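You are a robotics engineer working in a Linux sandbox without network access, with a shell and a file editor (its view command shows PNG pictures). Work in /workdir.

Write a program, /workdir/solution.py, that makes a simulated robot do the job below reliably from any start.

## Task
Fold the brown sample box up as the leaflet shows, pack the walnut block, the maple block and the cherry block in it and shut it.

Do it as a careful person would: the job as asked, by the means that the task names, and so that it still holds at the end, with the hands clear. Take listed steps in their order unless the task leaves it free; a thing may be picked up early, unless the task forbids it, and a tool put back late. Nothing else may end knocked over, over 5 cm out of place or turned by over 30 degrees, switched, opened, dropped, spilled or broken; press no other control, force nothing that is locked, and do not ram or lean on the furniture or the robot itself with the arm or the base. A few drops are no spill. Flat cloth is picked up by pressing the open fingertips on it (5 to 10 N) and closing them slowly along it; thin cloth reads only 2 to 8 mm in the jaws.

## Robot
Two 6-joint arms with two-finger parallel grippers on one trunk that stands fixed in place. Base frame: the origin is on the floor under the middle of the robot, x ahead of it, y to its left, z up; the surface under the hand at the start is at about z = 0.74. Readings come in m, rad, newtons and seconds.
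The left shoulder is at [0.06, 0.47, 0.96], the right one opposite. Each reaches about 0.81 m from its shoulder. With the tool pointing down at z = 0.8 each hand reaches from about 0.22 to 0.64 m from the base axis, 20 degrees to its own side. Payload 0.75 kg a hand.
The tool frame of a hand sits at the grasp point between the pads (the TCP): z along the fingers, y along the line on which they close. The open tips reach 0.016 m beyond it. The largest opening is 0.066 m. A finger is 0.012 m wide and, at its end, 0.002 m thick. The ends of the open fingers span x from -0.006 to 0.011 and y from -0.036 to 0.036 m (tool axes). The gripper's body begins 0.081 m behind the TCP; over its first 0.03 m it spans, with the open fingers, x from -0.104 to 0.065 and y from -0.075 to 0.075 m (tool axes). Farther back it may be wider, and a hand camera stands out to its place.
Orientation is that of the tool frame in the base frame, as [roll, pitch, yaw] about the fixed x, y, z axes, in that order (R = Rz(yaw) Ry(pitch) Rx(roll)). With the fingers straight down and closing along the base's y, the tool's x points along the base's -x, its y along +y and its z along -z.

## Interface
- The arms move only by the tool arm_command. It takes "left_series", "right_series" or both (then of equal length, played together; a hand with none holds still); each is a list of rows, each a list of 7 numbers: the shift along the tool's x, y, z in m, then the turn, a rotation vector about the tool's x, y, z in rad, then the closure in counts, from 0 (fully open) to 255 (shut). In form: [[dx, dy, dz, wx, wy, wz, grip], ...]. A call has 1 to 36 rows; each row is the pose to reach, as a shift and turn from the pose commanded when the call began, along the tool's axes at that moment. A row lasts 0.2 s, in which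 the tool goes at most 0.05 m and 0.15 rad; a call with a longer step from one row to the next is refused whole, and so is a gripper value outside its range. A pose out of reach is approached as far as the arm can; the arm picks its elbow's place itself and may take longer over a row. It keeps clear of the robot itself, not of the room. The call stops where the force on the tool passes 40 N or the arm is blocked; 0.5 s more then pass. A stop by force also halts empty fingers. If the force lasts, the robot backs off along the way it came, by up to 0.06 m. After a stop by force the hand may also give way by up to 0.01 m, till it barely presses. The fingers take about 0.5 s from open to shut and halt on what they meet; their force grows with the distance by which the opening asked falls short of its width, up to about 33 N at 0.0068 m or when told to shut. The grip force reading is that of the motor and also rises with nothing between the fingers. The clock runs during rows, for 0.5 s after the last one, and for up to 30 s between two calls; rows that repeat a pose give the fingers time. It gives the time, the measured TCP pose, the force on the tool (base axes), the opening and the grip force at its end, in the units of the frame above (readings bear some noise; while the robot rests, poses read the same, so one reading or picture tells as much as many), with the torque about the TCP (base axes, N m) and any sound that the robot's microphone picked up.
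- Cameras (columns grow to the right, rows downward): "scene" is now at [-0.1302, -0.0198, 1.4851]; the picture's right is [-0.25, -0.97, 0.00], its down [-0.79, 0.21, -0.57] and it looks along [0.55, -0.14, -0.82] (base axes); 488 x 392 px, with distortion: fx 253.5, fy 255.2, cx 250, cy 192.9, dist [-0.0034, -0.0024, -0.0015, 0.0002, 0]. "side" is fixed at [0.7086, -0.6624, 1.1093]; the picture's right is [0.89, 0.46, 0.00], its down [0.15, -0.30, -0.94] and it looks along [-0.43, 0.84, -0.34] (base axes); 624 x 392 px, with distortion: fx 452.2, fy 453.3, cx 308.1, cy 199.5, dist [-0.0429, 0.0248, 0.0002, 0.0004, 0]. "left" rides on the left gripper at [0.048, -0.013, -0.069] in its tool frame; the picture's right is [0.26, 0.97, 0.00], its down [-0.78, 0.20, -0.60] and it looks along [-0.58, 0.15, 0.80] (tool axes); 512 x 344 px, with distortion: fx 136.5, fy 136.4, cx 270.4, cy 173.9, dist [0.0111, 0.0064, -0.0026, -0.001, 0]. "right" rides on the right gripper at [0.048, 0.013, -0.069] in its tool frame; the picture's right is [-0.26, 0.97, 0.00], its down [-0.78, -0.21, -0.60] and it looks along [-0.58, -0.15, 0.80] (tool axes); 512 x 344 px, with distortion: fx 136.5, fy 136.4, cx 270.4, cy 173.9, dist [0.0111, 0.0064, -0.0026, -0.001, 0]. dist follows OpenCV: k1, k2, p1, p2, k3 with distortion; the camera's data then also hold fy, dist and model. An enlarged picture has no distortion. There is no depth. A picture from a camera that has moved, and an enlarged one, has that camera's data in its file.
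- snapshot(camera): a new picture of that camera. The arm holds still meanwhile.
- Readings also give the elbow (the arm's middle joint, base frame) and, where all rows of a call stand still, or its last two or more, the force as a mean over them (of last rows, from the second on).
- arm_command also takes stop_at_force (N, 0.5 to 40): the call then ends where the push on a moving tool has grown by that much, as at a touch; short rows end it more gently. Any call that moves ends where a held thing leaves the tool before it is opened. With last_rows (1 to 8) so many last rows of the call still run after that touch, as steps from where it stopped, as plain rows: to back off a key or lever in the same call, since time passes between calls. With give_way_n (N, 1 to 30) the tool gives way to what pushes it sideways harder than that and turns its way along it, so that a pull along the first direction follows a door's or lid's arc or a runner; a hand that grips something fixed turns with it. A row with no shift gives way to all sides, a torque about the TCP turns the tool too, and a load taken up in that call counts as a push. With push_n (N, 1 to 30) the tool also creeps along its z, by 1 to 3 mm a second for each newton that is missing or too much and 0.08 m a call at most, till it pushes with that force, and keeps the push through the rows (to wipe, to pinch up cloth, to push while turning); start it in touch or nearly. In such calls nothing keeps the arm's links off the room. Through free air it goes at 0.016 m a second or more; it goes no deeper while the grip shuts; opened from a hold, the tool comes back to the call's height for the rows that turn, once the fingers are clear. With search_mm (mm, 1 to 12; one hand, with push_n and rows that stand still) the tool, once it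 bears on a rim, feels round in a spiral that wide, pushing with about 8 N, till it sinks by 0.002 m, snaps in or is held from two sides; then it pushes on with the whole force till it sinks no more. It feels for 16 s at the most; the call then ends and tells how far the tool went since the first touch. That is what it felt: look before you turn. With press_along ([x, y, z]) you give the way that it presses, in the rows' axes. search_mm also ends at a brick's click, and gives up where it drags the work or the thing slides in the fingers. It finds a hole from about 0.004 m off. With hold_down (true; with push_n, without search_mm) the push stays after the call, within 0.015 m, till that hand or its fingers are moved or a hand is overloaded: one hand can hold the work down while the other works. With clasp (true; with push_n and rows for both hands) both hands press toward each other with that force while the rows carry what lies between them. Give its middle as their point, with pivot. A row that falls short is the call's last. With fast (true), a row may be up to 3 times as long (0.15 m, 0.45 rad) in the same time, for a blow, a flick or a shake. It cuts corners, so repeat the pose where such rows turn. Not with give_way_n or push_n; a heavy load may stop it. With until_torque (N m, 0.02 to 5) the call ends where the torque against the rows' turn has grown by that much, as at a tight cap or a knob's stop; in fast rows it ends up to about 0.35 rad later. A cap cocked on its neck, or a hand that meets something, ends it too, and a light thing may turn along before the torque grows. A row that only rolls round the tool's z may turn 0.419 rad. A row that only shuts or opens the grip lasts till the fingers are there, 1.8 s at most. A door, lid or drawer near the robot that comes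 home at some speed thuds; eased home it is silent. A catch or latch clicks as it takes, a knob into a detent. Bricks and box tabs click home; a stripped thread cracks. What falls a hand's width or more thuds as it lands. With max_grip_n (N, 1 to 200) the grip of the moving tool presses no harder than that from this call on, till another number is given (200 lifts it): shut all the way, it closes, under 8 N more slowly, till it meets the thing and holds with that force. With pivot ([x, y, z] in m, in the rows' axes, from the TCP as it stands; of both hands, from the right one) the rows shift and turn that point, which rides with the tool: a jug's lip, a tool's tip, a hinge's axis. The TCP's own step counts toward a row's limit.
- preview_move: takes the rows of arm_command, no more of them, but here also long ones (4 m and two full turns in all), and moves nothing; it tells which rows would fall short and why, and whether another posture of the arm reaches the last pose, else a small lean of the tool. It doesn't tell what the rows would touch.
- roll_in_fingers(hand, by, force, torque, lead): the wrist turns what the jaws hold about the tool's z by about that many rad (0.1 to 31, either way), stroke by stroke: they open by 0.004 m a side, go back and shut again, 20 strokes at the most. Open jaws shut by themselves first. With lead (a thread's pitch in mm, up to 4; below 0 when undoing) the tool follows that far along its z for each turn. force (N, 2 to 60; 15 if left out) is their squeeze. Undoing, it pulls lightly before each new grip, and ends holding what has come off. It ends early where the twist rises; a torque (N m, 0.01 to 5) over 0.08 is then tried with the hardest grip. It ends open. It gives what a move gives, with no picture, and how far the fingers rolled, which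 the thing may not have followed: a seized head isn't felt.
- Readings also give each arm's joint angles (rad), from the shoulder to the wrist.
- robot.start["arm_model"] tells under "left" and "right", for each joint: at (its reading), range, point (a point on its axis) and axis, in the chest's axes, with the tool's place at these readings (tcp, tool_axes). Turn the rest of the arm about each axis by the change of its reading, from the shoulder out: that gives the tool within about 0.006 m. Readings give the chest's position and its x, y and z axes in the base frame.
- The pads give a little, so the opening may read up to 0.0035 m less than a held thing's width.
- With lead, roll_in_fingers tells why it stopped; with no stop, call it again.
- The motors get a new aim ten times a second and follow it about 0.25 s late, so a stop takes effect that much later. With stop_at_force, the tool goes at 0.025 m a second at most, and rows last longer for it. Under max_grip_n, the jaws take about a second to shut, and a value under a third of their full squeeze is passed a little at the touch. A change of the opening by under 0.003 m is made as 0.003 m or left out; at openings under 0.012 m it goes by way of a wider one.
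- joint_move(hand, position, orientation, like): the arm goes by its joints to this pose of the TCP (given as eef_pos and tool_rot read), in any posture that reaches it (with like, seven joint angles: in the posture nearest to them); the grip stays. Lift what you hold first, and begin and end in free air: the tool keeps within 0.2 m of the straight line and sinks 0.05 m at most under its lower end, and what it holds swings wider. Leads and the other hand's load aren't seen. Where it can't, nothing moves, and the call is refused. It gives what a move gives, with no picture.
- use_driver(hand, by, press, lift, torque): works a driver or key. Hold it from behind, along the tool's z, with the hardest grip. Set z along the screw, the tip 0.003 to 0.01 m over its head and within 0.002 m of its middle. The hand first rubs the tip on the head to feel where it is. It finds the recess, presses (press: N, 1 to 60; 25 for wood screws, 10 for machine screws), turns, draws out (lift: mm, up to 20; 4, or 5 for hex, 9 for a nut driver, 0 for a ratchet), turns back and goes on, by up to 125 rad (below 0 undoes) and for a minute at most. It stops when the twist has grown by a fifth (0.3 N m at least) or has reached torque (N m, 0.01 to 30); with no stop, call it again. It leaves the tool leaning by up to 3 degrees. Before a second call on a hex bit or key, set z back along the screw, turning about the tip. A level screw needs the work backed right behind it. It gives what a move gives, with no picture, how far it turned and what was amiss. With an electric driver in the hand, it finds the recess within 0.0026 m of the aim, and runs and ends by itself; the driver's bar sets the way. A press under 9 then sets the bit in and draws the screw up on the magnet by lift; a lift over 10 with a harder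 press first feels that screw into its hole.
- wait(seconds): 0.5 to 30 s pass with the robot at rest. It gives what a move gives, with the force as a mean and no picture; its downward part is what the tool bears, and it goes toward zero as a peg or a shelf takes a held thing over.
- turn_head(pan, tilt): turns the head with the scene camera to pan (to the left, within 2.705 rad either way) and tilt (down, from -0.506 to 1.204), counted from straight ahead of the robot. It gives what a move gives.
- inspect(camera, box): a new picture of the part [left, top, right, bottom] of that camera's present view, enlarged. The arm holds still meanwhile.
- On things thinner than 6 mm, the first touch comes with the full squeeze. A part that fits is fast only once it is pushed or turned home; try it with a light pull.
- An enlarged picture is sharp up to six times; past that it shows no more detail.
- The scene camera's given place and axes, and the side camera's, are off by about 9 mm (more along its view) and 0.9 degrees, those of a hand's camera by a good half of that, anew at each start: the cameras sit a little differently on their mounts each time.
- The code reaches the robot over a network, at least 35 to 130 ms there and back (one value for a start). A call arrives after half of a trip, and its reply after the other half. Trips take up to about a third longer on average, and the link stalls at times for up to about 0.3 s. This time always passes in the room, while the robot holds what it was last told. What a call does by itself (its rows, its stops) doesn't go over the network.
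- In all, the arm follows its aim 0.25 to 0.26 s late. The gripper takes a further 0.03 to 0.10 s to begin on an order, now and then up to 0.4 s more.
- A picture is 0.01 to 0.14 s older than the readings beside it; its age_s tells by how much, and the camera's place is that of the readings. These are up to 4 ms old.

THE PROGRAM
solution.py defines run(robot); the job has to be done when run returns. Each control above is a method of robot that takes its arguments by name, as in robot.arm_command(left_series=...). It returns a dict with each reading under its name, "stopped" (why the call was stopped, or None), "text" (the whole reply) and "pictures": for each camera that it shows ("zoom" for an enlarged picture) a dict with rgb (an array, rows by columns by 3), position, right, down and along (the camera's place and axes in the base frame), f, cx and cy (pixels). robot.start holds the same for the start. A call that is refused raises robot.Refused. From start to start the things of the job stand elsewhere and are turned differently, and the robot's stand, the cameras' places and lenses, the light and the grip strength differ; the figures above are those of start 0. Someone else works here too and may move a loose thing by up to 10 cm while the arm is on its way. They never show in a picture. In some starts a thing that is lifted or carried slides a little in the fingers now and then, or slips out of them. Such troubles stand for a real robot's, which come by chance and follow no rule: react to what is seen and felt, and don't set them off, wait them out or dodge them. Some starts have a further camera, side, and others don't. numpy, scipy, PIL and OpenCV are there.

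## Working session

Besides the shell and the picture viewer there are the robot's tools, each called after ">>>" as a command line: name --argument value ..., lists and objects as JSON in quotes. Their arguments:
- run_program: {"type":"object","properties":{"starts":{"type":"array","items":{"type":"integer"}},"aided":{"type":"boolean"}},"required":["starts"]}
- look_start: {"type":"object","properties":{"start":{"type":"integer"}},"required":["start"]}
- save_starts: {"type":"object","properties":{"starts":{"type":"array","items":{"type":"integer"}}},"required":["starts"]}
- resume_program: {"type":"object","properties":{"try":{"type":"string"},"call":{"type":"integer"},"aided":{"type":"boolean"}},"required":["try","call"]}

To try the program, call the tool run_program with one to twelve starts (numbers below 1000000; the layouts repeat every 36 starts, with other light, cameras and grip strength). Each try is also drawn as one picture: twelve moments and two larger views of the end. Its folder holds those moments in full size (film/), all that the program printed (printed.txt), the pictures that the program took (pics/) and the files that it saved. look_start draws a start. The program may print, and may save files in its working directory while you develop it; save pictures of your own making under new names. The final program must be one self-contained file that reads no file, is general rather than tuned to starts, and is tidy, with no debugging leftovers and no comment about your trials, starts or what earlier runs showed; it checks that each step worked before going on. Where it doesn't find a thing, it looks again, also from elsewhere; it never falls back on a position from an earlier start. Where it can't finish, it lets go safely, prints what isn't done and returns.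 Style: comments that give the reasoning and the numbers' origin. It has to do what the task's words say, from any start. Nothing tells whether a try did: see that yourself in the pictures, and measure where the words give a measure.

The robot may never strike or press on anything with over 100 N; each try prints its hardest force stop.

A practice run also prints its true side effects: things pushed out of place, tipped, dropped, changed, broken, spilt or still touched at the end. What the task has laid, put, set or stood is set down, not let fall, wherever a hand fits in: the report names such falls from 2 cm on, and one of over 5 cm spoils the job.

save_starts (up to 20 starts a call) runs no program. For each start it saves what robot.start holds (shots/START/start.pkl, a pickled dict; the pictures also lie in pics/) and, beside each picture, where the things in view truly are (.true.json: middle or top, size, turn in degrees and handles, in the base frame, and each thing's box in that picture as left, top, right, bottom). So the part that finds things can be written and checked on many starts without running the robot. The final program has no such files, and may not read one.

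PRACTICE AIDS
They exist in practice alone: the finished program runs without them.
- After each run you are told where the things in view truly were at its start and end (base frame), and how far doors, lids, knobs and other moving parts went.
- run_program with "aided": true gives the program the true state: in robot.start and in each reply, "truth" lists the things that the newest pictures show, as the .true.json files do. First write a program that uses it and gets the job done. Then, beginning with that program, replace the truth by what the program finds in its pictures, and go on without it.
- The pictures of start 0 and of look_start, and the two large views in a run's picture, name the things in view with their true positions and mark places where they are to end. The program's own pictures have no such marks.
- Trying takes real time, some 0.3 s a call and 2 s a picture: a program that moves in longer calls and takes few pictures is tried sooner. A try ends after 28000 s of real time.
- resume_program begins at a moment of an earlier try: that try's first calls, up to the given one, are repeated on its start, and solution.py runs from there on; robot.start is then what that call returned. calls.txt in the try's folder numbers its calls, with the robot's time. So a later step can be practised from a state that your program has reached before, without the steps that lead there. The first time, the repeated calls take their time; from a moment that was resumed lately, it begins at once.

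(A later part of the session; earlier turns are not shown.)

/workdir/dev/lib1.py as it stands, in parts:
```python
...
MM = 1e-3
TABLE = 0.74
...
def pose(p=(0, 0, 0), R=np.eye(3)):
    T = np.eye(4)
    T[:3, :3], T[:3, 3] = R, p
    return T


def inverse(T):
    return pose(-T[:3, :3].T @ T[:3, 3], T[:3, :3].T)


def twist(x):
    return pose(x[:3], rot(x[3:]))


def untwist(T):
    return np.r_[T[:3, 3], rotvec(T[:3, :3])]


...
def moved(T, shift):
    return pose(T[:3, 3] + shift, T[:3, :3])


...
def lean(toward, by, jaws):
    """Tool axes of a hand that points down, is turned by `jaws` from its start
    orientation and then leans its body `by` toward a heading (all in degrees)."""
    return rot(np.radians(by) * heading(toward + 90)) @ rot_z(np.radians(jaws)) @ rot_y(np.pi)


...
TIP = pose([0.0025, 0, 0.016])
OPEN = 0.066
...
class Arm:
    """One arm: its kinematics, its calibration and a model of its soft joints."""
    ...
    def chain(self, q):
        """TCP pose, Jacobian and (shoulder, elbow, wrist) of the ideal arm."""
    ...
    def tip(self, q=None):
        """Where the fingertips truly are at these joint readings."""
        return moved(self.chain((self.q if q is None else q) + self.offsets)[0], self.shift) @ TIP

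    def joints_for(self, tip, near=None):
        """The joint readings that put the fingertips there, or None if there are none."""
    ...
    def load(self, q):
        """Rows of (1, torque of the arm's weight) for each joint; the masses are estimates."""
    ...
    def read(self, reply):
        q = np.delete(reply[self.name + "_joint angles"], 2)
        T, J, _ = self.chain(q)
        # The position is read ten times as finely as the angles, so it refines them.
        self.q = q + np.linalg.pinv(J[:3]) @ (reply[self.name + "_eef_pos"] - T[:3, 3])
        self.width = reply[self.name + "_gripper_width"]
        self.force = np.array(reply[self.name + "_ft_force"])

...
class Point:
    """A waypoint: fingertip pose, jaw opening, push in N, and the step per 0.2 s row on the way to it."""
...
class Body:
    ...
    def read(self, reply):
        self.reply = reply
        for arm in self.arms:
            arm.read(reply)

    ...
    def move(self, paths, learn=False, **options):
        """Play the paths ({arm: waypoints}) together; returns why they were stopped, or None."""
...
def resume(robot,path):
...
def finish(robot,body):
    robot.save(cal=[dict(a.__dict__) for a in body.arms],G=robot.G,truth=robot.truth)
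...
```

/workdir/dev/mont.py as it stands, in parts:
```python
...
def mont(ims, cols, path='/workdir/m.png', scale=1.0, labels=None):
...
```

```bash
cd /workdir; cat src/b_vision0.py src/z_dev.py dev/cal_exp.py dev/exp_base.py dev/mk.sh dev/mont.py dev/e1.py
```

```text
# ---------------------------------------------------------------- pictures

CARD = 3 * MM
OUTLINE = [(0, -176.1), (27.5, -176.1), (29.5, -179), (60.5, -179), (62.5, -176.1), (76, -176.1), (78.6, -127.1),
           (82.5, -127.1), None,
           (84.2, -127.1), (84.2, -136.7), (114.8, -136.7), (124.7, -116.9), (124.7, -78.6), (126.6, -78.6),
           (126.6, 78.6), (124.7, 78.6), (124.7, 110.3), (114.8, 130.6), (84.2, 130.6), None,
           (77.8, 133.3), (84.2, 134.4), (92.3, 139.8), (102.2, 151.5), (114.4, 172.4), (114.4, 258.4),
           (77.8, 272.4), (77.8, 279.6), (72.7, 280), (61.2, 316), (0, 316), None,
           (26.9, -77), (26.9, -72.4), (63.3, -72.4), (63.3, -77), (26.9, -77)]


def outline_samples():
    points, normals = [], []
    for a, b in zip(OUTLINE[:-1], OUTLINE[1:]):
        if a is None or b is None or np.hypot(*np.subtract(b, a)) < 6:
            continue
        length, t = np.hypot(*np.subtract(b, a)), unit(np.subtract(b, a))
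        count = max(1, int((length - 3) / 4))
        for s, side in itertools.product((np.arange(count) + 0.5) / count, (1, -1)):
            p = a + t * (1.5 + s * (length - 3))
            points.append([side * p[0] * MM, p[1] * MM, CARD / 2])
            normals.append([side * t[1], -t[0], 0])
    return np.array(points), np.array(normals)


RIM, RIM_OUT = outline_samples()


def finger_corners(side, width):
    """Corners of a finger's hull in the tip frame."""
    return np.array([[x * half * MM, side * (width / 2 + y * MM), -back * MM]
                     for back, half, inner, outer in ((0, 6, 0, 2), (16, 11.5, 0, 8), (56, 25, 4, 23), (73, 30, 6, 25), (97, 17, 6, 25))
                     for x in (-1, 1) for y in (inner, outer)])


def sample(image, uv):
    grid = np.asarray(uv, np.float32).reshape(len(uv), -1, 2)
    values = cv2.remap(image, grid[..., 0], grid[..., 1], cv2.INTER_LINEAR, borderMode=cv2.BORDER_REPLICATE)
    return values.reshape(uv.shape[:-1] + image.shape[2:])


class View:
    """A picture and the camera that took it."""

    def __init__(self, picture):
        self.rgb = picture["rgb"].astype(np.float32)
        self.height, self.width = self.rgb.shape[:2]
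        self.f = np.array([picture["f"], picture.get("fy", picture["f"])])
        self.centre = np.array([picture["cx"], picture["cy"]])
        self.dist = picture.get("dist")
        u, _, v = np.linalg.svd(np.column_stack([picture["right"], picture["down"], picture["along"]]))
        self.told = self.pose = pose(picture["position"], u @ v)
        self.free = np.ones(self.rgb.shape[:2], np.float32)
        self.warm = cv2.GaussianBlur(self.rgb[..., 0] - self.rgb[..., 2], (0, 0), 0.7)

    def lens(self, points):
        """Pixels of points given in the camera's frame."""
        xy = points[..., :2] / np.maximum(points[..., 2:], 1e-3)
        if self.dist is not None:
            k1, k2, p1, p2, k3 = self.dist
            x, y = np.moveaxis(np.clip(xy, -4, 4), -1, 0)
            r2 = x * x + y * y
            k = 1 + r2 * (k1 + r2 * (k2 + r2 * k3))
            xy = np.stack([x * k + 2 * p1 * x * y + p2 * (r2 + 2 * x * x), y * k + p1 * (r2 + 2 * y * y) + 2 * p2 * x * y], -1)
        return self.centre + self.f * xy

    def pixels(self, points):
        return self.lens(apply(inverse(self.pose), points))

    def inside(self, uv, margin=3):
        return ((uv > margin) & (uv < [self.width - 1 - margin, self.height - 1 - margin])).all(-1)

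    def hide(self, corners, margin):
        """Mark the pixels behind a convex thing as of no use."""
        local = apply(inverse(self.pose), corners)
        i, j = np.triu_indices(len(local), 1)
        dense = np.concatenate([local[i] + s * (local[j] - local[i]) for s in np.linspace(0, 1, 7)])
        dense = dense[dense[:, 2] > 0.004]
        if len(dense) > 2:
            hull = cv2.convexHull(np.clip(self.lens(dense), -3000, 3000).astype(np.int32))
            cv2.fillConvexPoly(self.free, hull, 0)
            cv2.polylines(self.free, [hull], True, 0, 2 * margin + 1)


def fit_blank(view, X, reaches=(16, 10, 6, 4, 3, 2, 2)):
    """Refine the flat blank's pose X in a camera's frame from the steps from card to table.
    Returns the pose, its information matrix, and the number and share of the rim's points that fit."""
    along = np.cross(RIM_OUT, [0, 0, 1.0])
    for reach in reaches:
        uv = view.lens(apply(X, RIM))
        t = unit(view.lens(apply(X, RIM + 1e-4 * along)) - uv)
        n = np.column_stack([t[:, 1], -t[:, 0]])
        n *= np.sign(((view.lens(apply(X, RIM + 1e-4 * RIM_OUT)) - uv) * n).sum(1))[:, None]
        steps = np.arange(-reach - 1, reach + 1.01, 0.5)
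        line = uv[:, None] + n[:, None] * steps[:, None]
        warm = sample(view.warm, line)
        drop = (warm[:, :-2] - warm[:, 2:]) * (sample(view.free, line)[:, 1:-1] > 0.99)
        i, k = np.arange(len(uv)), np.clip(drop.argmax(1), 1, drop.shape[1] - 2)
        a, b, c = drop[i, k - 1], drop[i, k], drop[i, k + 1]
        edge = uv + n * (steps[k + 1] + 0.25 * np.clip((a - c) / np.minimum(a - 2 * b + c, -1e-6), -2, 2))[:, None]
        seen = (apply(X, RIM)[:, 2] > 0.02) & view.inside(uv) & (sample(view.free, uv[:, None])[:, 0] > 0.99)
        used = seen & (b > 3)
        if used.sum() < 20:
            return X, np.zeros((6, 6)), 0, 0
        for _ in range(4):
            local = apply(X, RIM)
            miss = ((edge - view.lens(local)) * n).sum(1)
            slope = np.column_stack([((view.lens(local + d) - view.lens(local)) * n).sum(1) / 1e-5 for d in 1e-5 * np.eye(3)])
            J = np.hstack([slope, np.cross(local, slope)])
            weight = used / (1 + (miss / max(0.4, reach / 4)) ** 2)
            information = J.T @ (J * weight[:, None])
            damping = np.diag([1e4] * 3 + [1e2] * 3) * (reach / 4) ** 2 * (10 if reach > 5 else 1)
            X = twist(np.linalg.solve(information + damping, J.T @ (weight * miss))) @ X
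    good = (used & (np.abs(miss) < 1)).sum()
    return X, information, good, good / seen.sum()


def search_blank(view, X):
    """As fit_blank, from a guess that may be some degrees off: first try turns of the camera."""
    best = []
    for a, b in itertools.product(np.radians(np.arange(-10, 10.1, 1.25)), repeat=2):
        Y = pose(R=rot([a, b, 0])) @ X
        local = apply(Y, RIM)
        uv = view.lens(local)
        n = unit(view.lens(apply(Y, RIM + 1e-4 * RIM_OUT)) - uv)
        pair = np.stack([uv - 4 * n, uv + 4 * n], 1)
        seen = (local[:, 2] > 0.02) & view.inside(uv) & (sample(view.free, pair).min(1) > 0.99)
        best.append((np.clip(-np.diff(sample(view.warm, pair))[:, 0], -20, 20) @ seen, a, b))
    fits = [fit_blank(view, pose(R=rot([a, b, 0])) @ X) for _, a, b in sorted(best)[-3:] + [(0, 0, 0)]]
    return max(fits, key=lambda fit: fit[2] * fit[3])


def on_table(x, y, yaw, height=CARD / 2):
    return pose([x, y, TABLE + height], rot_z(yaw))


def calibrate(arms, shots, blank):
    """Fit joint offsets, base shift and camera mount of both arms, and the blank's place,
    to shots of (arm, joints, camera in the tip frame as told, blank in the camera, information)."""
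    spread = np.r_[np.tile(np.r_[[0.012, 0.012, 0.015, 0.04, 0.04, 0.04], [0.006] * 3, [0.005] * 3, [0.008] * 3], 2), 0.03, 0.03, 0.1]
    floor = np.diag([0.0004 ** 2] * 3 + [0.0015 ** 2] * 3)
    roots = [np.linalg.cholesky(np.linalg.inv(0.4 * np.linalg.inv(s[4] + np.eye(6)) + floor)).T for s in shots]

    def take(x):
        x = x * spread
        for arm, part in zip(arms, (x[:15], x[15:30])):
            arm.offsets, arm.shift, arm.mount = part[:6], part[6:9], twist(part[9:])
        return on_table(*(blank + x[30:]))

    def misses(x):
        B = take(x)
        return np.concatenate([x] + [root @ untwist(X @ inverse(B) @ arm.tip(q) @ camera @ arm.mount)
                                     for root, (arm, q, camera, X, _) in zip(roots, shots)])

    fit = least_squares(misses, np.zeros(33), method="lm")
    return take(fit.x), np.sqrt((fit.fun[33:].reshape(-1, 6) ** 2).mean(1))


# ---------------------------------------------------------------- dev harness
import pickle, time, os, traceback
np.set_printoptions(precision=3, suppress=True, linewidth=170)
SHORT={'right side':'sF','left side':'sN','right front ear':'feF','left front ear':'feN','right back ear':'beF','left back ear':'beN','front wall':'fw','wall top':'top','inner wall':'in','back wall':'bw','lid':'lid','right lid wing':'wF','left lid wing':'wN','lid flap':'flap'}
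class Rec:
    def __init__(s,robot):
        s._r=robot; s.start=robot.start; s.Refused=robot.Refused; s.log=[]; s.truth={}; s.n=0; s.tag=''; s.t0=time.time()
        s._tr(robot.start)
    def _tr(s,r):
        t=r.get('truth')
        if t is None: return
        if isinstance(t,dict): t=t['things']
        s.fresh=set()
        for x in t:
            k=x['name'].replace('brown sample box ',''); k=SHORT.get(k,k); s.truth[k]=x; s.fresh.add(k)
    def __getattr__(s,k):
        if k.startswith('_'): raise AttributeError(k)
        def f(**a):
            r=getattr(s._r,k)(**a); s.n+=1; s._tr(r)
            s.log.append(dict(call=k,args=a,r=r,tag=s.tag,n=s.n))
            ex=[l for l in r['text'].split('\n') if l and k in('arm_command','wait','joint_move') and not l.startswith(('left_','right_','time','chest','head','left joints','right joints','stops so far'))]
            if ex: print('  !',s.n,s.tag,[x[:200] for x in ex])
            return r
        return f
    def box(s):
        b=s.truth['brown sample box']
        # the pivots give the yaw more finely than the rounded figure
        return on_table(b['centre'][0],b['centre'][1],np.radians(b['yaw']))
    def state(s):
        b=s.truth['brown sample box']
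        return '%s yaw %g tilt %g '%(b['centre'],b['yaw'],b.get('tilt',0))+' '.join('%s%s=%.0f'%(k,'' if k in s.fresh else '?',s.truth[k]['now']) for k in SHORT.values() if k in s.truth and abs(s.truth[k]['now'])>0.6)
    def save(s,**kw):
        pickle.dump(dict(start=s.start,log=s.log,**kw),open('log.pkl','wb'))
        print('real s',round(time.time()-s.t0),'calls',s.n)

def park(arm): return pose([0.32,-0.40*arm.sign,1.0],lean(0,0,0))
CALPOSES=[(0.32,0.22,0.88,90,10,60),(0.38,0.10,0.85,170,30,0),(0.36,0.0,0.85,115,30,30),(0.33,0.10,0.86,120,15,-40),(0.30,0.18,0.86,-30,15,-70),(0.40,0.12,0.85,60,30,-70),(0.34,0.02,0.84,120,25,-130),(0.33,0.16,0.86,70,45,-90)]
def hand_view(body,arm):
    v=View(body.robot.snapshot(camera=arm.name)['pictures'][arm.name])
    v.cam=inverse(arm.chain(arm.q)[0]@TIP)@v.told
    v.pose=arm.tip()@v.cam@arm.mount
    for s in (1,-1): v.hide(apply(arm.tip(),finger_corners(s,arm.width)),9)
    return v
def do_cal(body,B0,verbose=True):
    shots=[];blank=np.array([B0[0,3],B0[1,3],np.arctan2(B0[1,0],B0[0,0])]);B=B0
    for arm in body.arms: body.fix_aim(arm,park(arm))
    for arm in body.arms:
        m=-arm.sign
        for k,(x,y,z,az,tilt,jaws) in enumerate(CALPOSES):
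            T=pose([x,m*y,z],lean(m*az,tilt,m*jaws))
            body.move({arm:[Point(T,step=0.035,by_joints=True)]},learn=True)
            e=(arm.tip()-T)[:3,3]*1000
            v=hand_view(body,arm)
            X,info,n,share=search_blank(v,inverse(v.pose)@B)
            pe=(B@inverse(X)@inverse(v.cam@arm.mount)-arm.tip())[:3,3]*1000
            if verbose: print(arm.name,k,'track',e.round(1),'fit',n,round(share,2),'pred err',pe.round(1))
            if n>40 and share>0.7:
                shots.append((arm,arm.q.copy(),v.cam,X,info))
                B,chi=calibrate(body.arms,shots,blank)
        body.move({arm:[Point(park(arm),step=0.04,by_joints=True)]},learn=True)
    print('chi',chi.round(1));print('B',B[:3,3],np.degrees(np.arctan2(B[1,0],B[0,0])),'true',B0[:3,3])
    for arm in body.arms: print(arm.name,'off',(arm.offsets*1000).round(),'shift',(arm.shift*1000).round(1),'mount',(untwist(arm.mount)*1000).round(1),'sag',(arm.sag[:,0]*1000).round(1),'fr',(arm.friction[:,0]*1000).round(1))
    return B,shots

def resume(robot,path):
    d=pickle.load(open(path,'rb'))
    robot=Rec(robot); body=Body(robot)
    for a,c in zip(body.arms,d['cal']): a.__dict__.update(c)
    body.read(robot.start)
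    st=d['start']['truth']; st=st['things'] if isinstance(st,dict) else st
    b=[x for x in st if x['name']=='brown sample box'][0]
    G=d.get('G'); 
    if G is None: G=d['B']@inverse(on_table(b['centre'][0],b['centre'][1],np.radians(b['yaw'])))
    robot.G=G
    for k,v in d.get('truth',{}).items(): robot.truth.setdefault(k,v)
    return robot,body,G
def finish(robot,body):
    robot.save(cal=[dict(a.__dict__) for a in body.arms],G=robot.G,truth=robot.truth)
def zoom(robot,P,half=0.2):
    v=View(robot.snapshot(camera='scene')['pictures']['scene']) if not hasattr(zoom,'v') else zoom.v
    zoom.v=v
    u=v.pixels(np.array(P,float)); s=max(half*v.f[0]/np.linalg.norm(P-v.pose[:3,3]),41)
    return robot.inspect(camera='scene',box=[int(u[0]-s),int(u[1]-s*.8),int(u[0]+s),int(u[1]+s*.8)])
def side(robot,P,half=0.2):
    v=View(robot.snapshot(camera='side')['pictures']['side']) if not hasattr(side,'v') else side.v
    side.v=v
    u=v.pixels(np.array(P,float)); s=max(half*v.f[0]/np.linalg.norm(P-v.pose[:3,3]),52)
    return robot.inspect(camera='side',box=[int(u[0]-s),int(u[1]-s*.63),int(u[0]+s),int(u[1]+s*.63)])
def at(B,p,R,finger=0,w=OPEN):
    "tip pose so that the end of one finger (pad side) is at p (mm, box frame, z from table)"
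    R=B[:3,:3]@R
    return pose(apply(B,np.array(p,float)*MM-[0,0,CARD/2])-R[:,1]*finger*w/2,R)
def where(B,arm,finger=0):
    T=arm.tip(); return ((apply(inverse(B),T[:3,3]+T[:3,1]*finger*arm.width/2)+[0,0,CARD/2])/MM).round(1)
#!/bin/bash
# usage: mk.sh experiment.py
cd /workdir; cat src/a_core.py src/b_vision0.py src/z_dev.py dev/cal_exp.py dev/exp_base.py > dev/lib1.py; cat dev/lib1.py $1 > solution.py
import numpy as np, cv2
def mont(ims, cols, path='/workdir/m.png', scale=1.0, labels=None):
    ims=[cv2.resize(i,None,fx=scale,fy=scale,interpolation=cv2.INTER_CUBIC if scale>1 else cv2.INTER_AREA) if scale!=1 else i for i in ims]
    h=max(i.shape[0] for i in ims); w=max(i.shape[1] for i in ims)
    rows=(len(ims)+cols-1)//cols
    M=np.zeros((rows*h,cols*w,3),np.uint8)
    for k,i in enumerate(ims):
        y,x=(k//cols)*h,(k%cols)*w
        M[y:y+i.shape[0],x:x+i.shape[1]]=i[...,:3]
        if labels is not None: cv2.putText(M,str(labels[k]),(x+3,y+14),0,0.45,(255,255,0),1,cv2.LINE_AA)
    cv2.imwrite(path,M[...,::-1])
def run(robot):
    robot,body,G=resume(robot,'/workdir/runs/007_start1/log.pkl')
    L,R=body.arms
    try:
        robot.turn_head(pan=0.0,tilt=1.0)
        B=G@robot.box(); zoom(robot,apply(B,[0,0.2,0]))
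        # hold the lid with the right hand
        Rh=lean(-110,30,70)
        body.move({R:[Point(at(B,(0,170,40),Rh),opening=0.0,step=0.035,by_joints=True),Point(at(B,(0,170,3),Rh),step=0.008)]})
        print('touch',where(B,R),R.force,robot.state())
        body.move({R:[Point(at(B,(0,170,3),Rh),push=(0,0,-10),step=0.008,dwell=1)]})
        print('hold',where(B,R),R.force,robot.state())
        Rl=lean(90,20,0); f=1
        def arc(th,rho): return at(B,(0,279.2+rho*np.cos(np.radians(th)),1.5+rho*np.sin(np.radians(th))),Rl,f)
        body.move({L:[Point(at(B,(0,326,30),Rl,f),step=0.035,by_joints=True),Point(at(B,(0,326,0),Rl,f),step=0.006),Point(at(B,(0,326,0),Rl,f),push=(0,0,-3))]})
        print('down',where(B,L,f),L.force,robot.state())
        body.move({L:[Point(at(B,(0,312,0),Rl,f),push=(0,0,-3),step=0.003)]})
        print('edge',where(B,L,f),L.force,robot.state())
        side(robot,apply(B,[0,0.28,0]),0.1); zoom(robot,apply(B,[0,0.28,0]),0.1)
        for path in ([(15,33)],[(30,30),(45,27)],[(20,45)],[(45,27),(60,27),(75,27),(90,27)],[(90,27)],[(45,45)],[(60,27),(90,27),(110,27),(130,27)],[(90,45)]):
            body.move({L:[Point(arc(*p),step=0.003) for p in path]})
            print(path[-1],where(B,L,f),L.force,robot.state())
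            zoom(robot,apply(B,[0,0.28,0]),0.1); print('    ',robot.state())
        for t in (2,5,20):
            robot.wait(seconds=t); zoom(robot,apply(B,[0,0.28,0]),0.1); print('wait',t,robot.truth['flap']['now'])
    except Exception: traceback.print_exc()
    finish(robot,body)
```

```bash
cd /workdir; ls runs/008_start1 runs/008_start1/pics; cat runs/008_start1/printed.txt; cat runs/008_start1/calls.txt | tail -40
```

```text
runs/008_start1:
calls.txt
film
film.png
log.pkl
pics
printed.txt
solution.py

runs/008_start1/pics:
049_scene.json
049_scene.png
050_zoom.json
050_zoom.png
057_side.json
057_side.png
058_zoom.json
058_zoom.png
059_zoom.json
059_zoom.png
061_zoom.json
061_zoom.png
063_zoom.json
063_zoom.png
066_zoom.json
066_zoom.png
068_zoom.json
068_zoom.png
071_zoom.json
071_zoom.png
073_zoom.json
073_zoom.png
076_zoom.json
076_zoom.png
078_zoom.json
078_zoom.png
081_zoom.json
081_zoom.png
084_zoom.json
084_zoom.png
087_zoom.json
087_zoom.png
touch [  0.8 170.8   6.8] [ -9.2 -16.3   8.8] [0.334, -0.081, 0.742] yaw 2 tilt 0 
hold [  0.9 171.    6.6] [10.8 19.8 12.9] [0.334, -0.081, 0.742] yaw 2 tilt 0 
down [ -2.2 326.4   0.6] [ 0.6  4.2 21.9] [0.334, -0.082, 0.741] yaw 2 tilt 0 
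  ! 7  ['stopped in row 5 (left hand): the force on the tool passed its limit at 41 N (the readings are from after the stop); the commanded pose is now the measured one']
edge [ -2.3 326.2   0.7] [ 6.4 -1.9  4.4] [0.334, -0.081, 0.742] yaw 2 tilt 0 
(15, 33) [  3.2 307.6  17. ] [-1.2  1.7 -7.6] [0.334, -0.081, 0.742] yaw 2 tilt 0 
     [0.334, -0.081, 0.742] yaw 2 tilt 0 
(45, 27) [  3.9 295.2  26.5] [-2.   2.7 -9.3] [0.334, -0.081, 0.742] yaw 2 tilt 0 
     [0.334, -0.081, 0.742] yaw 2 tilt 0 
(20, 45) [  4.3 317.9  24. ] [10.8 -8.2 -7.9] [0.334, -0.081, 0.742] yaw 2 tilt 0 
     [0.334, -0.081, 0.742] yaw 2 tilt 0 
(90, 27) [  3.4 276.9  33.8] [-10.6   9.1   2.5] [0.334, -0.081, 0.742] yaw 2 tilt 0 
     [0.334, -0.081, 0.742] yaw 2 tilt 0 
(90, 27) [  4.4 275.9  34.7] [-5.   5.   4.3] [0.334, -0.081, 0.742] yaw 2 tilt 0 
     [0.334, -0.081, 0.742] yaw 2 tilt 0 
(45, 45) [  2.3 308.1  39.2] [10.3 -8.7 -6.8] [0.334, -0.081, 0.742] yaw 2 tilt 0 
     [0.334, -0.081, 0.742] yaw 2 tilt 0 
  ! 23  ['stopped in row 21 (left hand): the force on the tool passed its limit at 40 N (the readings are from after the stop) (hand on the other arm); the commanded pose is now the measured one']
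(130, 27) [ 15.7 270.8  33.1] [ 3.2 -1.5 -0.2] [0.338, -0.085, 0.742] yaw 1 tilt 0 
     [0.338, -0.085, 0.742] yaw 1 tilt 0 
(90, 45) [  2.5 276.5  53. ] [ 9.1 -7.  -9.2] [0.338, -0.084, 0.742] yaw 1 tilt 0 
     [0.338, -0.084, 0.742] yaw 1 tilt 0 
wait 2 0.0
wait 5 0.0
wait 20 0.0
real s 80 calls 32
29 45.5 s snapshot
30 47.8 s arm_command
31 47.9 s snapshot
32 51.4 s arm_command
33 51.5 s snapshot
34 54.6 s arm_command
35 54.7 s snapshot
36 59.5 s arm_command
37 60.8 s turn_head
38 60.9 s snapshot
39 61.0 s inspect
40 65.9 s arm_command
41 66.9 s arm_command
42 70.7 s arm_command
43 72.1 s arm_command
44 72.2 s snapshot
45 72.3 s inspect
46 72.4 s inspect
47 74.2 s arm_command
48 74.3 s inspect
49 76.1 s arm_command
50 76.2 s inspect
51 78.8 s arm_command
52 78.9 s inspect
53 82.8 s arm_command
54 82.8 s inspect
55 84.1 s arm_command
56 84.2 s inspect
57 87.2 s arm_command
58 87.4 s inspect
59 92.4 s arm_command
60 92.5 s inspect
61 94.7 s arm_command
62 94.8 s inspect
63 97.4 s wait
64 97.6 s inspect
65 103.2 s wait
66 103.3 s inspect
67 123.9 s wait
68 124.0 s inspect
```

View /workdir/start0/pics/000_scene.png

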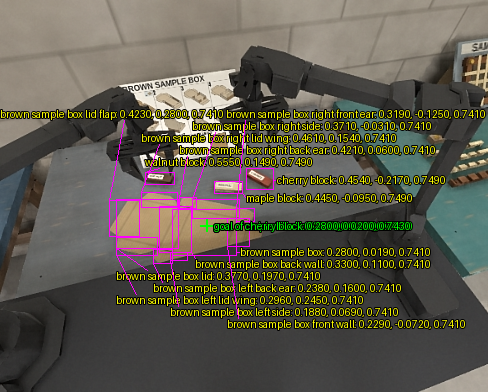

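```bash
cd /workdir; python3 -c "
import sys; sys.path.insert(0,'dev')
from mont import mont
import cv2
ims=[cv2.imread('runs/008_start1/pics/'+n+'.png')[...,::-1] for n in ['057_side','058_zoom','059_zoom','061_zoom']]
print([i.shape for i in ims])
mont(ims,2)
"
```

```text
[(392, 624, 3), (388, 624, 3), (392, 488, 3), (392, 488, 3)]
```

View /workdir/m.png

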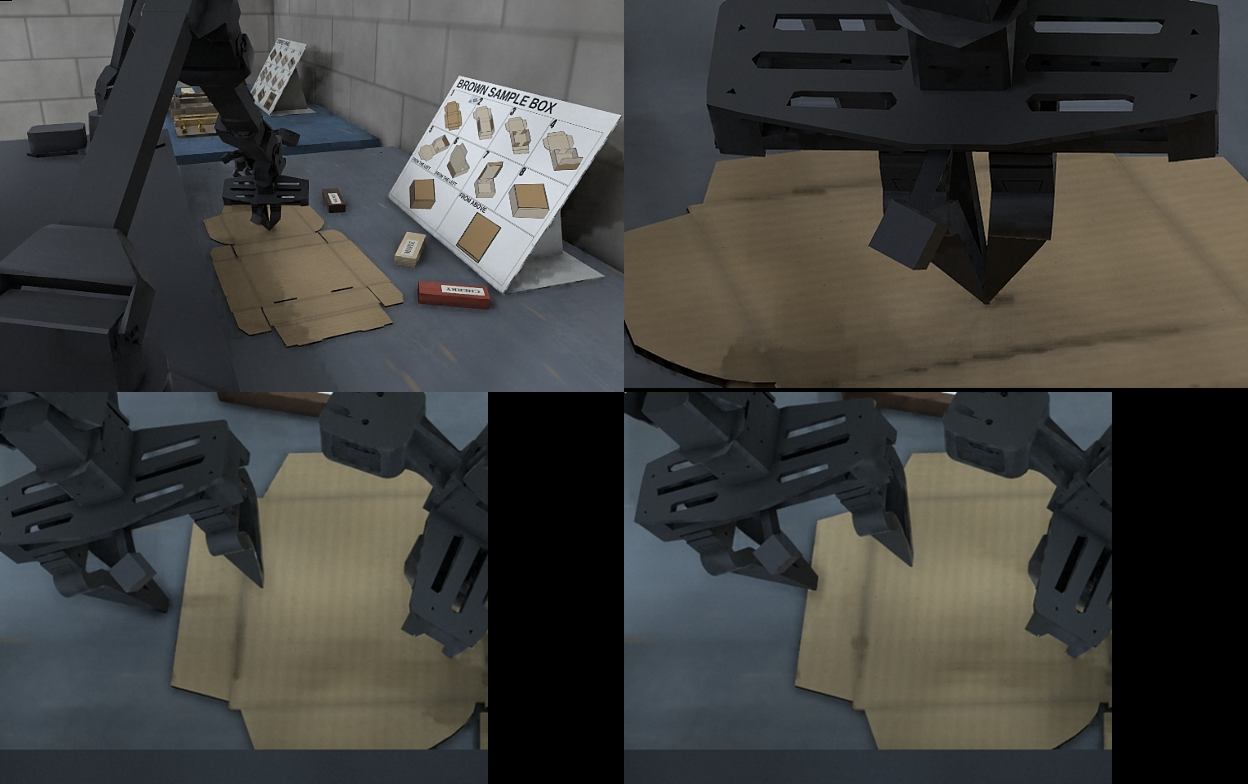

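```bash
cd /workdir; cat > dev/an2.py <<'E'
import sys,pickle; sys.path.insert(0,'/workdir/dev')
from lib1 import *
def track(d, aims0=None):
    "replay the log: commanded TCP pose after each call"
    arms={n:Arm(n) for n in('left','right')}
    cmd={}
    for n,a in arms.items():
        a.read(d['start']); cmd[n]=a.chain(a.q)[0] if aims0 is None else aims0[n]
    out=[]
    for e in d['log']:
        r=e['r']
        if e['call']=='joint_move':
            n=e['args']['hand']; cmd[n]=pose(e['args']['position'],Rotation.from_euler('xyz',e['args']['orientation']).as_matrix())
        elif e['call']=='arm_command':
            for n in arms:
                if n+'_series' in e['args']:
                    cmd[n]=cmd[n]@twist(np.array(e['args'][n+'_series'][-1][:6]))
        else: continue
        for n,a in arms.items():
            a.read(r)
            moved_=(n+'_series' in e['args']) or e['args'].get('hand')==n
            if r['stopped'] and moved_: cmd[n]=a.chain(a.q)[0]
            aim=a.joints_for(cmd[n]@TIP,a.q)
            J=a.chain(a.q)[1]
            tau=J.T@np.r_[r[n+'_ft_force'],r[n+'_torque']]
            out.append((e['n'],n,moved_,a.q.copy(),aim-a.q,tau,a.load(a.q)[:,1],np.array(r[n+'_ft_force']),bool(r['stopped'])))
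    return out,cmd
if __name__=='__main__':
    d=pickle.load(open('/workdir/runs/007_start1/log.pkl','rb'))
    o,cmd=track(d)
    d2=pickle.load(open('/workdir/runs/008_start1/log.pkl','rb'))
    o2,_=track(d2,cmd)
    for x in o+o2:
        if x[2]: print(x[0],x[1][0],'err',(x[4]*1000).round(1),'tau',x[5].round(2),'g',x[6].round(2)[1:5],'STOP' if x[8] else '')
E
python3 dev/an2.py
```

```text
1 l err [ -6.6 -27.8   5.    1.8  -4.   -4.4] tau [ 0.09 -0.22 -4.16  0.12 -2.13  0.04] g [3.14 3.45 0.02 0.07] 
2 r err [ -4.9 -28.5   6.   -0.4  -4.9  -4.4] tau [ 0.04 -0.12 -4.47  0.03 -2.4  -0.01] g [3.14 3.45 0.02 0.07] 
3 l err [ 2.2 -0.5  4.4  6.4 -8.8  3.4] tau [-0.65 -2.41 -2.59 -0.25 -0.36 -0.09] g [ 4.59  2.96 -0.01  0.06] 
5 l err [  5.5   3.6 -21.5 -10.3  -0.4  -0.4] tau [-1.41  0.21  4.23  0.5   2.74  0.1 ] g [6.33 3.01 0.25 0.1 ] 
7 l err [ -2.8  -5.8 -12.9   9.8  -4.9  -2.8] tau [ 1.09  0.62  4.67 -0.1   2.91 -0.09] g [7.1  3.27 0.01 0.33] 
9 l err [ -2.2 -41.9   7.9  -1.2  -2.5  -4.6] tau [ 0.02  0.8  -3.95  0.21 -2.95  0.08] g [ 6.08  3.18 -0.02  0.24] 
11 l err [ -1.3  -1.8 -15.1   2.5   8.6  -1.4] tau [ 0.72  1.24  5.44 -0.15  2.87 -0.  ] g [ 6.18  2.9  -0.1  -0.11] 
13 l err [ -5.8  -1.7 -16.3  13.   -2.4  -9. ] tau [ 2.13  0.59  4.49 -0.6   3.37 -0.05] g [ 7.15  3.09 -0.36 -0.06] 
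15 l err [  1.5 -39.8  -3.7   1.1  -3.   -9.3] tau [-0.38  0.56 -4.72  0.12 -2.71  0.12] g [ 6.81  3.17 -0.09  0.29] 
17 l err [ -7.2 -36.1   2.    6.3  11.4   2. ] tau [-2.18  0.9  -3.96  0.83 -3.17 -0.04] g [ 5.47  2.55 -0.4  -0.29] 
19 l err [ -2.2 -24.9 -13.5  -5.4   3.3  10.3] tau [-0.07  2.2   2.27 -0.02 -0.57 -0.05] g [ 2.94  3.47 -0.01  0.07] 
20 r err [ -0.4   1.7   2.6   6.1 -10.9   3.4] tau [-0.23 -2.28 -2.31 -0.05 -0.17 -0.05] g [ 4.57  2.96 -0.01  0.06] 
22 r err [  2.3  -1.7  -9.4 -14.  -11.4  -0.8] tau [-1.82  0.86  4.68  0.52  2.91  0.11] g [6.3  3.03 0.26 0.09] 
24 r err [ -3.2  -4.  -13.8   7.   -6.5  -5.4] tau [ 1.06  0.05  4.42 -0.09  2.86 -0.08] g [7.04 3.24 0.02 0.33] 
26 r err [ -3.6 -39.4   4.2  -3.4   1.1  -3.8] tau [ 0.09  0.8  -4.13  0.23 -3.13  0.07] g [ 6.03  3.18 -0.01  0.24] 
28 r err [ -2.8  -2.5 -10.3   2.    3.2  -3.4] tau [ 0.46  0.83  4.94 -0.18  2.71 -0.04] g [ 6.15  2.89 -0.09 -0.12] 
30 r err [ -2.1  -0.7 -15.6  13.9  -6.8  -7.8] tau [ 1.37  0.48  4.31 -0.75  3.22 -0.03] g [ 7.11  3.08 -0.35 -0.05] 
32 r err [  6.7 -47.3   9.8 -11.5 -13.8   5.8] tau [-0.86  0.61 -4.32 -0.02 -2.5   0.08] g [ 6.84  3.18 -0.09  0.29] 
34 r err [ -3.9 -36.    8.   15.5   3.9  -7.4] tau [-1.65  1.23 -3.54  0.7  -3.04 -0.05] g [ 5.43  2.55 -0.39 -0.28] 
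36 r err [ -3.3 -25.1 -14.4  -5.7   6.8   7.7] tau [ 0.16  2.01  2.03  0.21 -0.6  -0.01] g [2.92 3.47 0.01 0.07] 
4 r err [  3.3  -0.9  -7.3  12.  -21.6 -12.5] tau [ 0.69 -1.24  3.86 -0.1   2.93 -0.05] g [ 8.51  3.24 -0.07  0.38] 
5 r err [ 4.3 24.6 15.7 -4.  20.4  3.5] tau [ -0.36 -12.07 -11.93   0.34  -4.8   -0.13] g [ 8.5   3.23 -0.07  0.38] 
6 l err [ 2.7  7.9  0.2  6.  -9.4 -9.9] tau [-1.11 -6.6  -2.39 -0.08  0.48  0.04] g [ 5.33  1.96 -0.09  0.04] 
7 l err [-0.  0.  0.  0.  0. -0.] tau [-0.96 -2.29 -3.14  0.16 -0.86  0.02] g [ 5.37  1.98 -0.08  0.05] STOP
11 l err [  2.8 -18.5 -14.1 -10.5   2.8  12.9] tau [-0.01  3.36  2.62 -0.49  0.43 -0.06] g [ 5.41  2.18 -0.09  0.08] 
13 l err [  3.7 -20.  -13.5 -10.6   7.5  16.1] tau [-0.31  3.96  3.29 -0.47  0.31  0.07] g [ 5.48  2.31 -0.09  0.1 ] 
15 l err [ -1.5 -16.6   2.4 -12.2   1.1  14.3] tau [-0.49  0.64 -4.15  0.38 -2.18 -0.06] g [ 5.26  2.2  -0.09  0.08] 
17 l err [  2.7  14.6 -18.7  -9.1  14.8  17.2] tau [ 0.51  0.91  4.93 -0.5   2.02  0.03] g [ 5.62  2.43 -0.09  0.13] 
19 l err [  1.6  13.8 -12.5  -4.2  10.1  10.2] tau [ 0.22 -0.53  1.99 -0.29  1.22 -0.08] g [ 5.64  2.44 -0.09  0.13] 
21 l err [ -5.9 -18.1  -0.7  -2.6  12.4   2.2] tau [-0.49  0.24 -4.36  0.41 -2.53 -0.03] g [ 5.25  2.36 -0.1   0.1 ] 
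23 l err [ 0. -0.  0.  0. -0. -0.] tau [-0.54 -0.38 -1.29  0.17 -0.54  0.06] g [ 5.82  2.49 -0.08  0.14] STOP
25 l err [  2.2 -19.8   2.   -6.9   8.3   7.4] tau [-1.    1.76 -2.68  0.2  -2.31  0.09] g [ 5.51  2.57 -0.1   0.14] 
```

```bash
cd /workdir; cat > dev/an3.py <<'E'
import sys,pickle; sys.path.insert(0,'/workdir/dev')
from an2 import *
d=pickle.load(open('/workdir/runs/007_start1/log.pkl','rb'))
o,cmd=track(d)
d2=pickle.load(open('/workdir/runs/008_start1/log.pkl','rb'))
o2,_=track(d2,cmd)
A={n:Arm(n) for n in('left','right')}
data=[x for x in o if x[2]]
for name in ('pos','full','pos3'):
    rows=[];ys=[]
    for n,an,_,q,err,tau,g,F,st in data:
        J=A[an].chain(q)[1]
        M={'pos':np.linalg.pinv(J[:3].T),'full':np.linalg.inv(J.T)[:3],'pos3':np.c_[np.linalg.inv(J[:3,:3].T),np.zeros((3,3))]}[name]
        rows.append(np.c_[-M*err,-M[:,[1,2,4]],-(M*g)[:,[1,2,3,4]]]); ys.append(F)
    X=np.vstack(rows);y=np.concatenate(ys)
    c=np.linalg.lstsq(X,y,rcond=None)[0]
    print(name,c.round(2),'rms',np.std(y-X@c),np.std(y))
for e in d['log'][:12]:
    if e['call']=='arm_command': print(e['r']['left_ft_force'],e['r']['left_torque'],e['r']['right_ft_force'])
print(d['log'][2]['r']['text'])
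E
python3 dev/an3.py
```

```text
pos [ 24.17  76.95 494.4   12.98 232.35   0.    -0.01 -11.3   -0.07   0.15   4.35   8.01   3.62] rms 3.0861508709154903 8.43638877456199
full [ 49.13 140.9  154.82 -44.07  44.23  15.74   0.21   2.7    0.09   0.32  -0.72  -2.41  -0.63] rms 2.3483192073878016 8.43638877456199
pos3 [ 49.03  85.75 261.5   -0.    -0.     0.     0.98  -2.41   0.     0.04   1.13   0.     0.  ] rms 3.772802283942164 8.43638877456199
[3.3, -0.1, 7.2] [0.28, 0.2, -0.13] [12.6, 4.2, 4.6]
[-6.9, 11.9, 3.1] [0.25, 0.13, 0.24] [12.3, 3.1, 3.8]
[-9.7, 11.9, 2.3] [0.34, 0.2, -0.13] [11.9, 4.4, 5.3]
[8.5, -12.2, -5.2] [-0.27, -0.14, 0.09] [12.9, 4.3, 3.9]
[-11.9, 11.8, -0.5] [-0.14, -0.31, 0.0] [12.1, 3.9, 4.3]
time: 6.1
left_eef_pos: [0.3212, 0.225, 0.8961]
left_tool_rot: [-3.052, -0.15, -2.102]
left_ft_force: [3.3, -0.1, 7.2]
left_torque: [0.28, 0.2, -0.13]
left_gripper_width: 0.066
left_gripper_force: 0.1
left_joint angles: [0.679, 0.079, 0.0, 2.061, 0.173, 0.899, 1.623]
left_elbow: [0.1241, 0.418, 1.254]
right_eef_pos: [0.3232, -0.3992, 1.0093]
right_tool_rot: [-3.134, -0.026, 3.14]
right_ft_force: [12.6, 4.2, 4.6]
right_torque: [-0.11, 0.37, -0.03]
right_gripper_width: 0.066
right_gripper_force: 0.0
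right_joint angles: [0.264, -0.251, 0.0, 2.011, 0.0, 1.41, 0.264]
right_elbow: [0.0438, -0.4739, 1.265]
left joints allow a turn about the tool's z of: [4.538, -1.396]
chest position: [-0.0002, 0.0, 0.9599]
chest axes: [[1.0, 0.0, 0.0], [0.0, 1.0, 0.0], [0.0, 0.0, 1.0]]
head pan, tilt: [0.023, 0.778]
```

```bash
cd /workdir; cat > dev/an3.py <<'E'
import sys,pickle; sys.path.insert(0,'/workdir/dev')
from an2 import *
d=pickle.load(open('/workdir/runs/007_start1/log.pkl','rb'))
o,cmd=track(d)
d2=pickle.load(open('/workdir/runs/008_start1/log.pkl','rb'))
o2,_=track(d2,cmd)
A={n:Arm(n) for n in('left','right')}
R={e['n']:e['r'] for e in d['log']};R2={e['n']:e['r'] for e in d2['log']}
for oo,RR in((o,R),(o2,R2)):
  for n,an,mv,q,err,tau,g,F,st in oo:
    if not mv: continue
    T,J,P=A[an].chain(q)
    M=np.array(RR[n][an+'_torque'])
    Jw=np.cross(J[3:,:3].T,P[2]-P[[0,0,1]])
    print(n,an[0],(err*1e3).round(0),'tw',(Jw@F).round(2),'Mq',(J[3:].T@M).round(2),'g',g[1:3].round(1))
E
python3 dev/an3.py
```

```text
1 l [ -7. -28.   5.   2.  -4.  -4.] tw [ 0.13  1.91 -2.03] Mq [-0.04  0.38  0.38  0.03  0.38  0.04] g [3.1 3.4]
2 r [ -5. -28.   6.  -0.  -5.  -4.] tw [ 0.03  2.27 -2.08] Mq [ 0.01  0.38  0.38  0.01  0.38 -0.01] g [3.1 3.4]
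3 l [ 2. -1.  4.  6. -9.  3.] tw [-0.67 -2.07 -2.25] Mq [ 0.13  0.33  0.33 -0.15  0.34 -0.09] g [4.6 3. ]
5 l [  6.   4. -21. -10.  -0.  -0.] tw [-0.16 -2.3   1.73] Mq [-0.24  0.28  0.28  0.13  0.35  0.1 ] g [6.3 3. ]
7 l [ -3.  -6. -13.  10.  -5.  -3.] tw [ 0.53 -2.24  1.82] Mq [ 0.13  0.39  0.39 -0.09  0.4  -0.09] g [7.1 3.3]
9 l [ -2. -42.   8.  -1.  -3.  -5.] tw [ 0.25  3.75 -0.99] Mq [-0.09 -0.3  -0.3   0.09 -0.3   0.08] g [6.1 3.2]
11 l [ -1.  -2. -15.   2.   9.  -1.] tw [ 0.37 -1.62  2.58] Mq [ 0.   -0.31 -0.31 -0.12 -0.32 -0.  ] g [6.2 2.9]
13 l [ -6.  -2. -16.  13.  -2.  -9.] tw [ 0.28 -2.27  1.63] Mq [ 0.23  0.28  0.28 -0.12  0.34 -0.05] g [7.2 3.1]
15 l [  2. -40.  -4.   1.  -3.  -9.] tw [-0.15  3.27 -2.01] Mq [-0.08  0.36  0.36  0.12  0.36  0.12] g [6.8 3.2]
17 l [ -7. -36.   2.   6.  11.   2.] tw [ 0.15  2.98 -1.88] Mq [-0.17 -0.17 -0.17 -0.12 -0.4  -0.04] g [5.5 2.5]
19 l [ -2. -25. -14.  -5.   3.  10.] tw [-0.1   2.77  2.84] Mq [ 0.03 -0.4  -0.4   0.13 -0.39 -0.05] g [2.9 3.5]
20 r [ -0.   2.   3.   6. -11.   3.] tw [-0.26 -2.1  -2.13] Mq [ 0.1   0.38  0.38 -0.12  0.38 -0.05] g [4.6 3. ]
22 r [  2.  -2.  -9. -14. -11.  -1.] tw [-0.46 -1.79  2.04] Mq [-0.27  0.33  0.33  0.14  0.4   0.11] g [6.3 3. ]
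24 r [ -3.  -4. -14.   7.  -6.  -5.] tw [ 0.54 -2.76  1.61] Mq [ 0.1   0.41  0.41 -0.11  0.41 -0.08] g [7.  3.2]
26 r [ -4. -39.   4.  -3.   1.  -4.] tw [ 0.25  3.93 -1.  ] Mq [-0.07 -0.41 -0.41  0.12 -0.41  0.07] g [6.  3.2]
28 r [ -3.  -3. -10.   2.   3.  -3.] tw [ 0.12 -1.87  2.25] Mq [ 0.03 -0.34 -0.34 -0.08 -0.34 -0.04] g [6.2 2.9]
30 r [ -2.  -1. -16.  14.  -7.  -8.] tw [-0.37 -2.36  1.48] Mq [ 0.23  0.32  0.32 -0.13  0.37 -0.03] g [7.1 3.1]
32 r [  7. -47.  10. -11. -14.   6.] tw [-0.62  3.09 -1.84] Mq [-0.04  0.38  0.38  0.1   0.38  0.08] g [6.8 3.2]
34 r [ -4. -36.   8.  16.   4.  -7.] tw [ 0.51  3.24 -1.52] Mq [-0.15 -0.18 -0.18 -0.15 -0.4  -0.05] g [5.4 2.6]
36 r [ -3. -25. -14.  -6.   7.   8.] tw [0.17 2.61 2.63] Mq [ 0.   -0.4  -0.4   0.11 -0.4  -0.01] g [2.9 3.5]
4 r [  3.  -1.  -7.  12. -22. -12.] tw [ 0.18 -4.12  0.98] Mq [ 0.1   0.41  0.41 -0.07  0.42 -0.05] g [8.5 3.2]
5 r [ 4. 25. 16. -4. 20.  4.] tw [-0.04 -7.18 -7.04] Mq [ 0.15  0.27  0.27 -0.14  0.28 -0.13] g [8.5 3.2]
6 l [  3.   8.   0.   6.  -9. -10.] tw [-1.25 -7.12 -2.91] Mq [ 0.17  0.97  0.97 -0.44  0.42  0.04] g [5.3 2. ]
7 l [-0.  0.  0.  0.  0. -0.] tw [-0.63 -1.47 -2.32] Mq [ 0.13  0.53  0.53 -0.19  0.35  0.02] g [5.4 2. ]
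11 l [  3. -18. -14. -11.   3.  13.] tw [-0.23  2.53  1.78] Mq [ 0.13  0.15  0.15 -0.07  0.2  -0.06] g [5.4 2.2]
13 l [  4. -20. -14. -11.   7.  16.] tw [-0.33  3.13  2.46] Mq [-0.13 -0.17 -0.17  0.09 -0.19  0.07] g [5.5 2.3]
15 l [ -2. -17.   2. -12.   1.  14.] tw [ 0.28  2.84 -1.95] Mq [ 0.04 -0.03 -0.03 -0.08 -0.05 -0.06] g [5.3 2.2]
17 l [  3.  15. -19.  -9.  15.  17.] tw [-0.12 -1.28  2.74] Mq [-0.15 -0.3  -0.3   0.04 -0.35  0.03] g [5.6 2.4]
19 l [  2.  14. -13.  -4.  10.  10.] tw [-0.25 -1.74  0.78] Mq [ 0.11  0.09  0.09 -0.09  0.12 -0.08] g [5.6 2.4]
21 l [ -6. -18.  -1.  -3.  12.   2.] tw [ 0.38  2.72 -1.88] Mq [-0.11 -0.28 -0.28 -0.06 -0.37 -0.03] g [5.2 2.4]
23 l [ 0. -0.  0.  0. -0. -0.] tw [-0.31  0.17 -0.74] Mq [0.   0.08 0.08 0.11 0.14 0.06] g [5.8 2.5]
25 l [  2. -20.   2.  -7.   8.   7.] tw [-0.12  3.81 -0.63] Mq [-0.21 -0.33 -0.33  0.11 -0.38  0.09] g [5.5 2.6]
```

```bash
cd /workdir; cat > dev/e2.py <<'E'
def raw(body,arm,aim,n=1,**o):
    back=inverse(arm.chain(arm.aim)[0]); rows=[untwist(back@arm.chain(arm.aim+(aim-arm.aim)*(k+1)/n)[0]).tolist()+[int(round(255*(1-arm.opening/OPEN)))] for k in range(n)]
    body.read(body.robot.arm_command(**{arm.name+'_series':rows},**o)); arm.aim=aim.copy()
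def show(tag,body,arm):
    T,J,P=arm.chain(arm.q); Jw=np.cross(J[3:,:3].T,P[2]-P[[0,0,1]]); M=np.array(body.reply[arm.name+'_torque'])
    print(tag,'err',((arm.aim-arm.q)*1e3).round(0).astype(int),'tip',((arm.tip()[:3,3]-[0.3,0.3,TABLE])*1e3).round(1),'F',arm.force,'tw',(Jw@arm.force).round(1),'Mq',(J[3:].T@M)[3:].round(2))
def run(robot):
    robot,body,G=resume(robot,'/workdir/runs/007_start1/log.pkl')
    L,R=body.arms
    try:
        T=pose([0.36,0.33,TABLE+0.04],lean(0,0,0))
        body.move({L:[Point(T,opening=0,step=0.035,by_joints=True)]})
        show('free',body,L)
        for j,steps in ((1,[-10]*6+[10]*6),(2,[-6]*5+[6]*5),(4,[-8]*3+[8]*3)):
            for s in steps:
                a=L.aim.copy(); a[j]+=s*1e-3; raw(body,L,a); show('j%d'%j,body,L)
        body.move({L:[Point(moved(T,[0,0,-0.036]),step=0.006)]}); show('near',body,L)
        T0=L.chain(L.aim)[0]@TIP
        ik=lambda T:Arm('left').joints_for(T,L.aim)
        for dz in (2,4,6,8,10,12,14,12,10,8,6,4,2,0,-3,-6,-9,-12,-15):
            raw(body,L,ik(moved(T0,[0,0,-dz*MM]))); show('dz%d'%dz,body,L)
            if body.reply['stopped']: break
    except Exception: traceback.print_exc()
    finish(robot,body)
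E
bash dev/mk.sh dev/e2.py; python3 -c "
import json
d=json.load(open('/workdir/shots/1/pics/000_scene.true.json'))
d=d['things'] if isinstance(d,dict) else d
for x in d:
    if 'block' in x['name'] or x['name']=='brown sample box': print(x['name'],x['centre'])
"
```

```text
brown sample box [0.334, -0.082, 0.741]
walnut block [0.494, 0.182, 0.749]
maple block [0.54, -0.078, 0.749]
cherry block [0.526, -0.229, 0.749]
```

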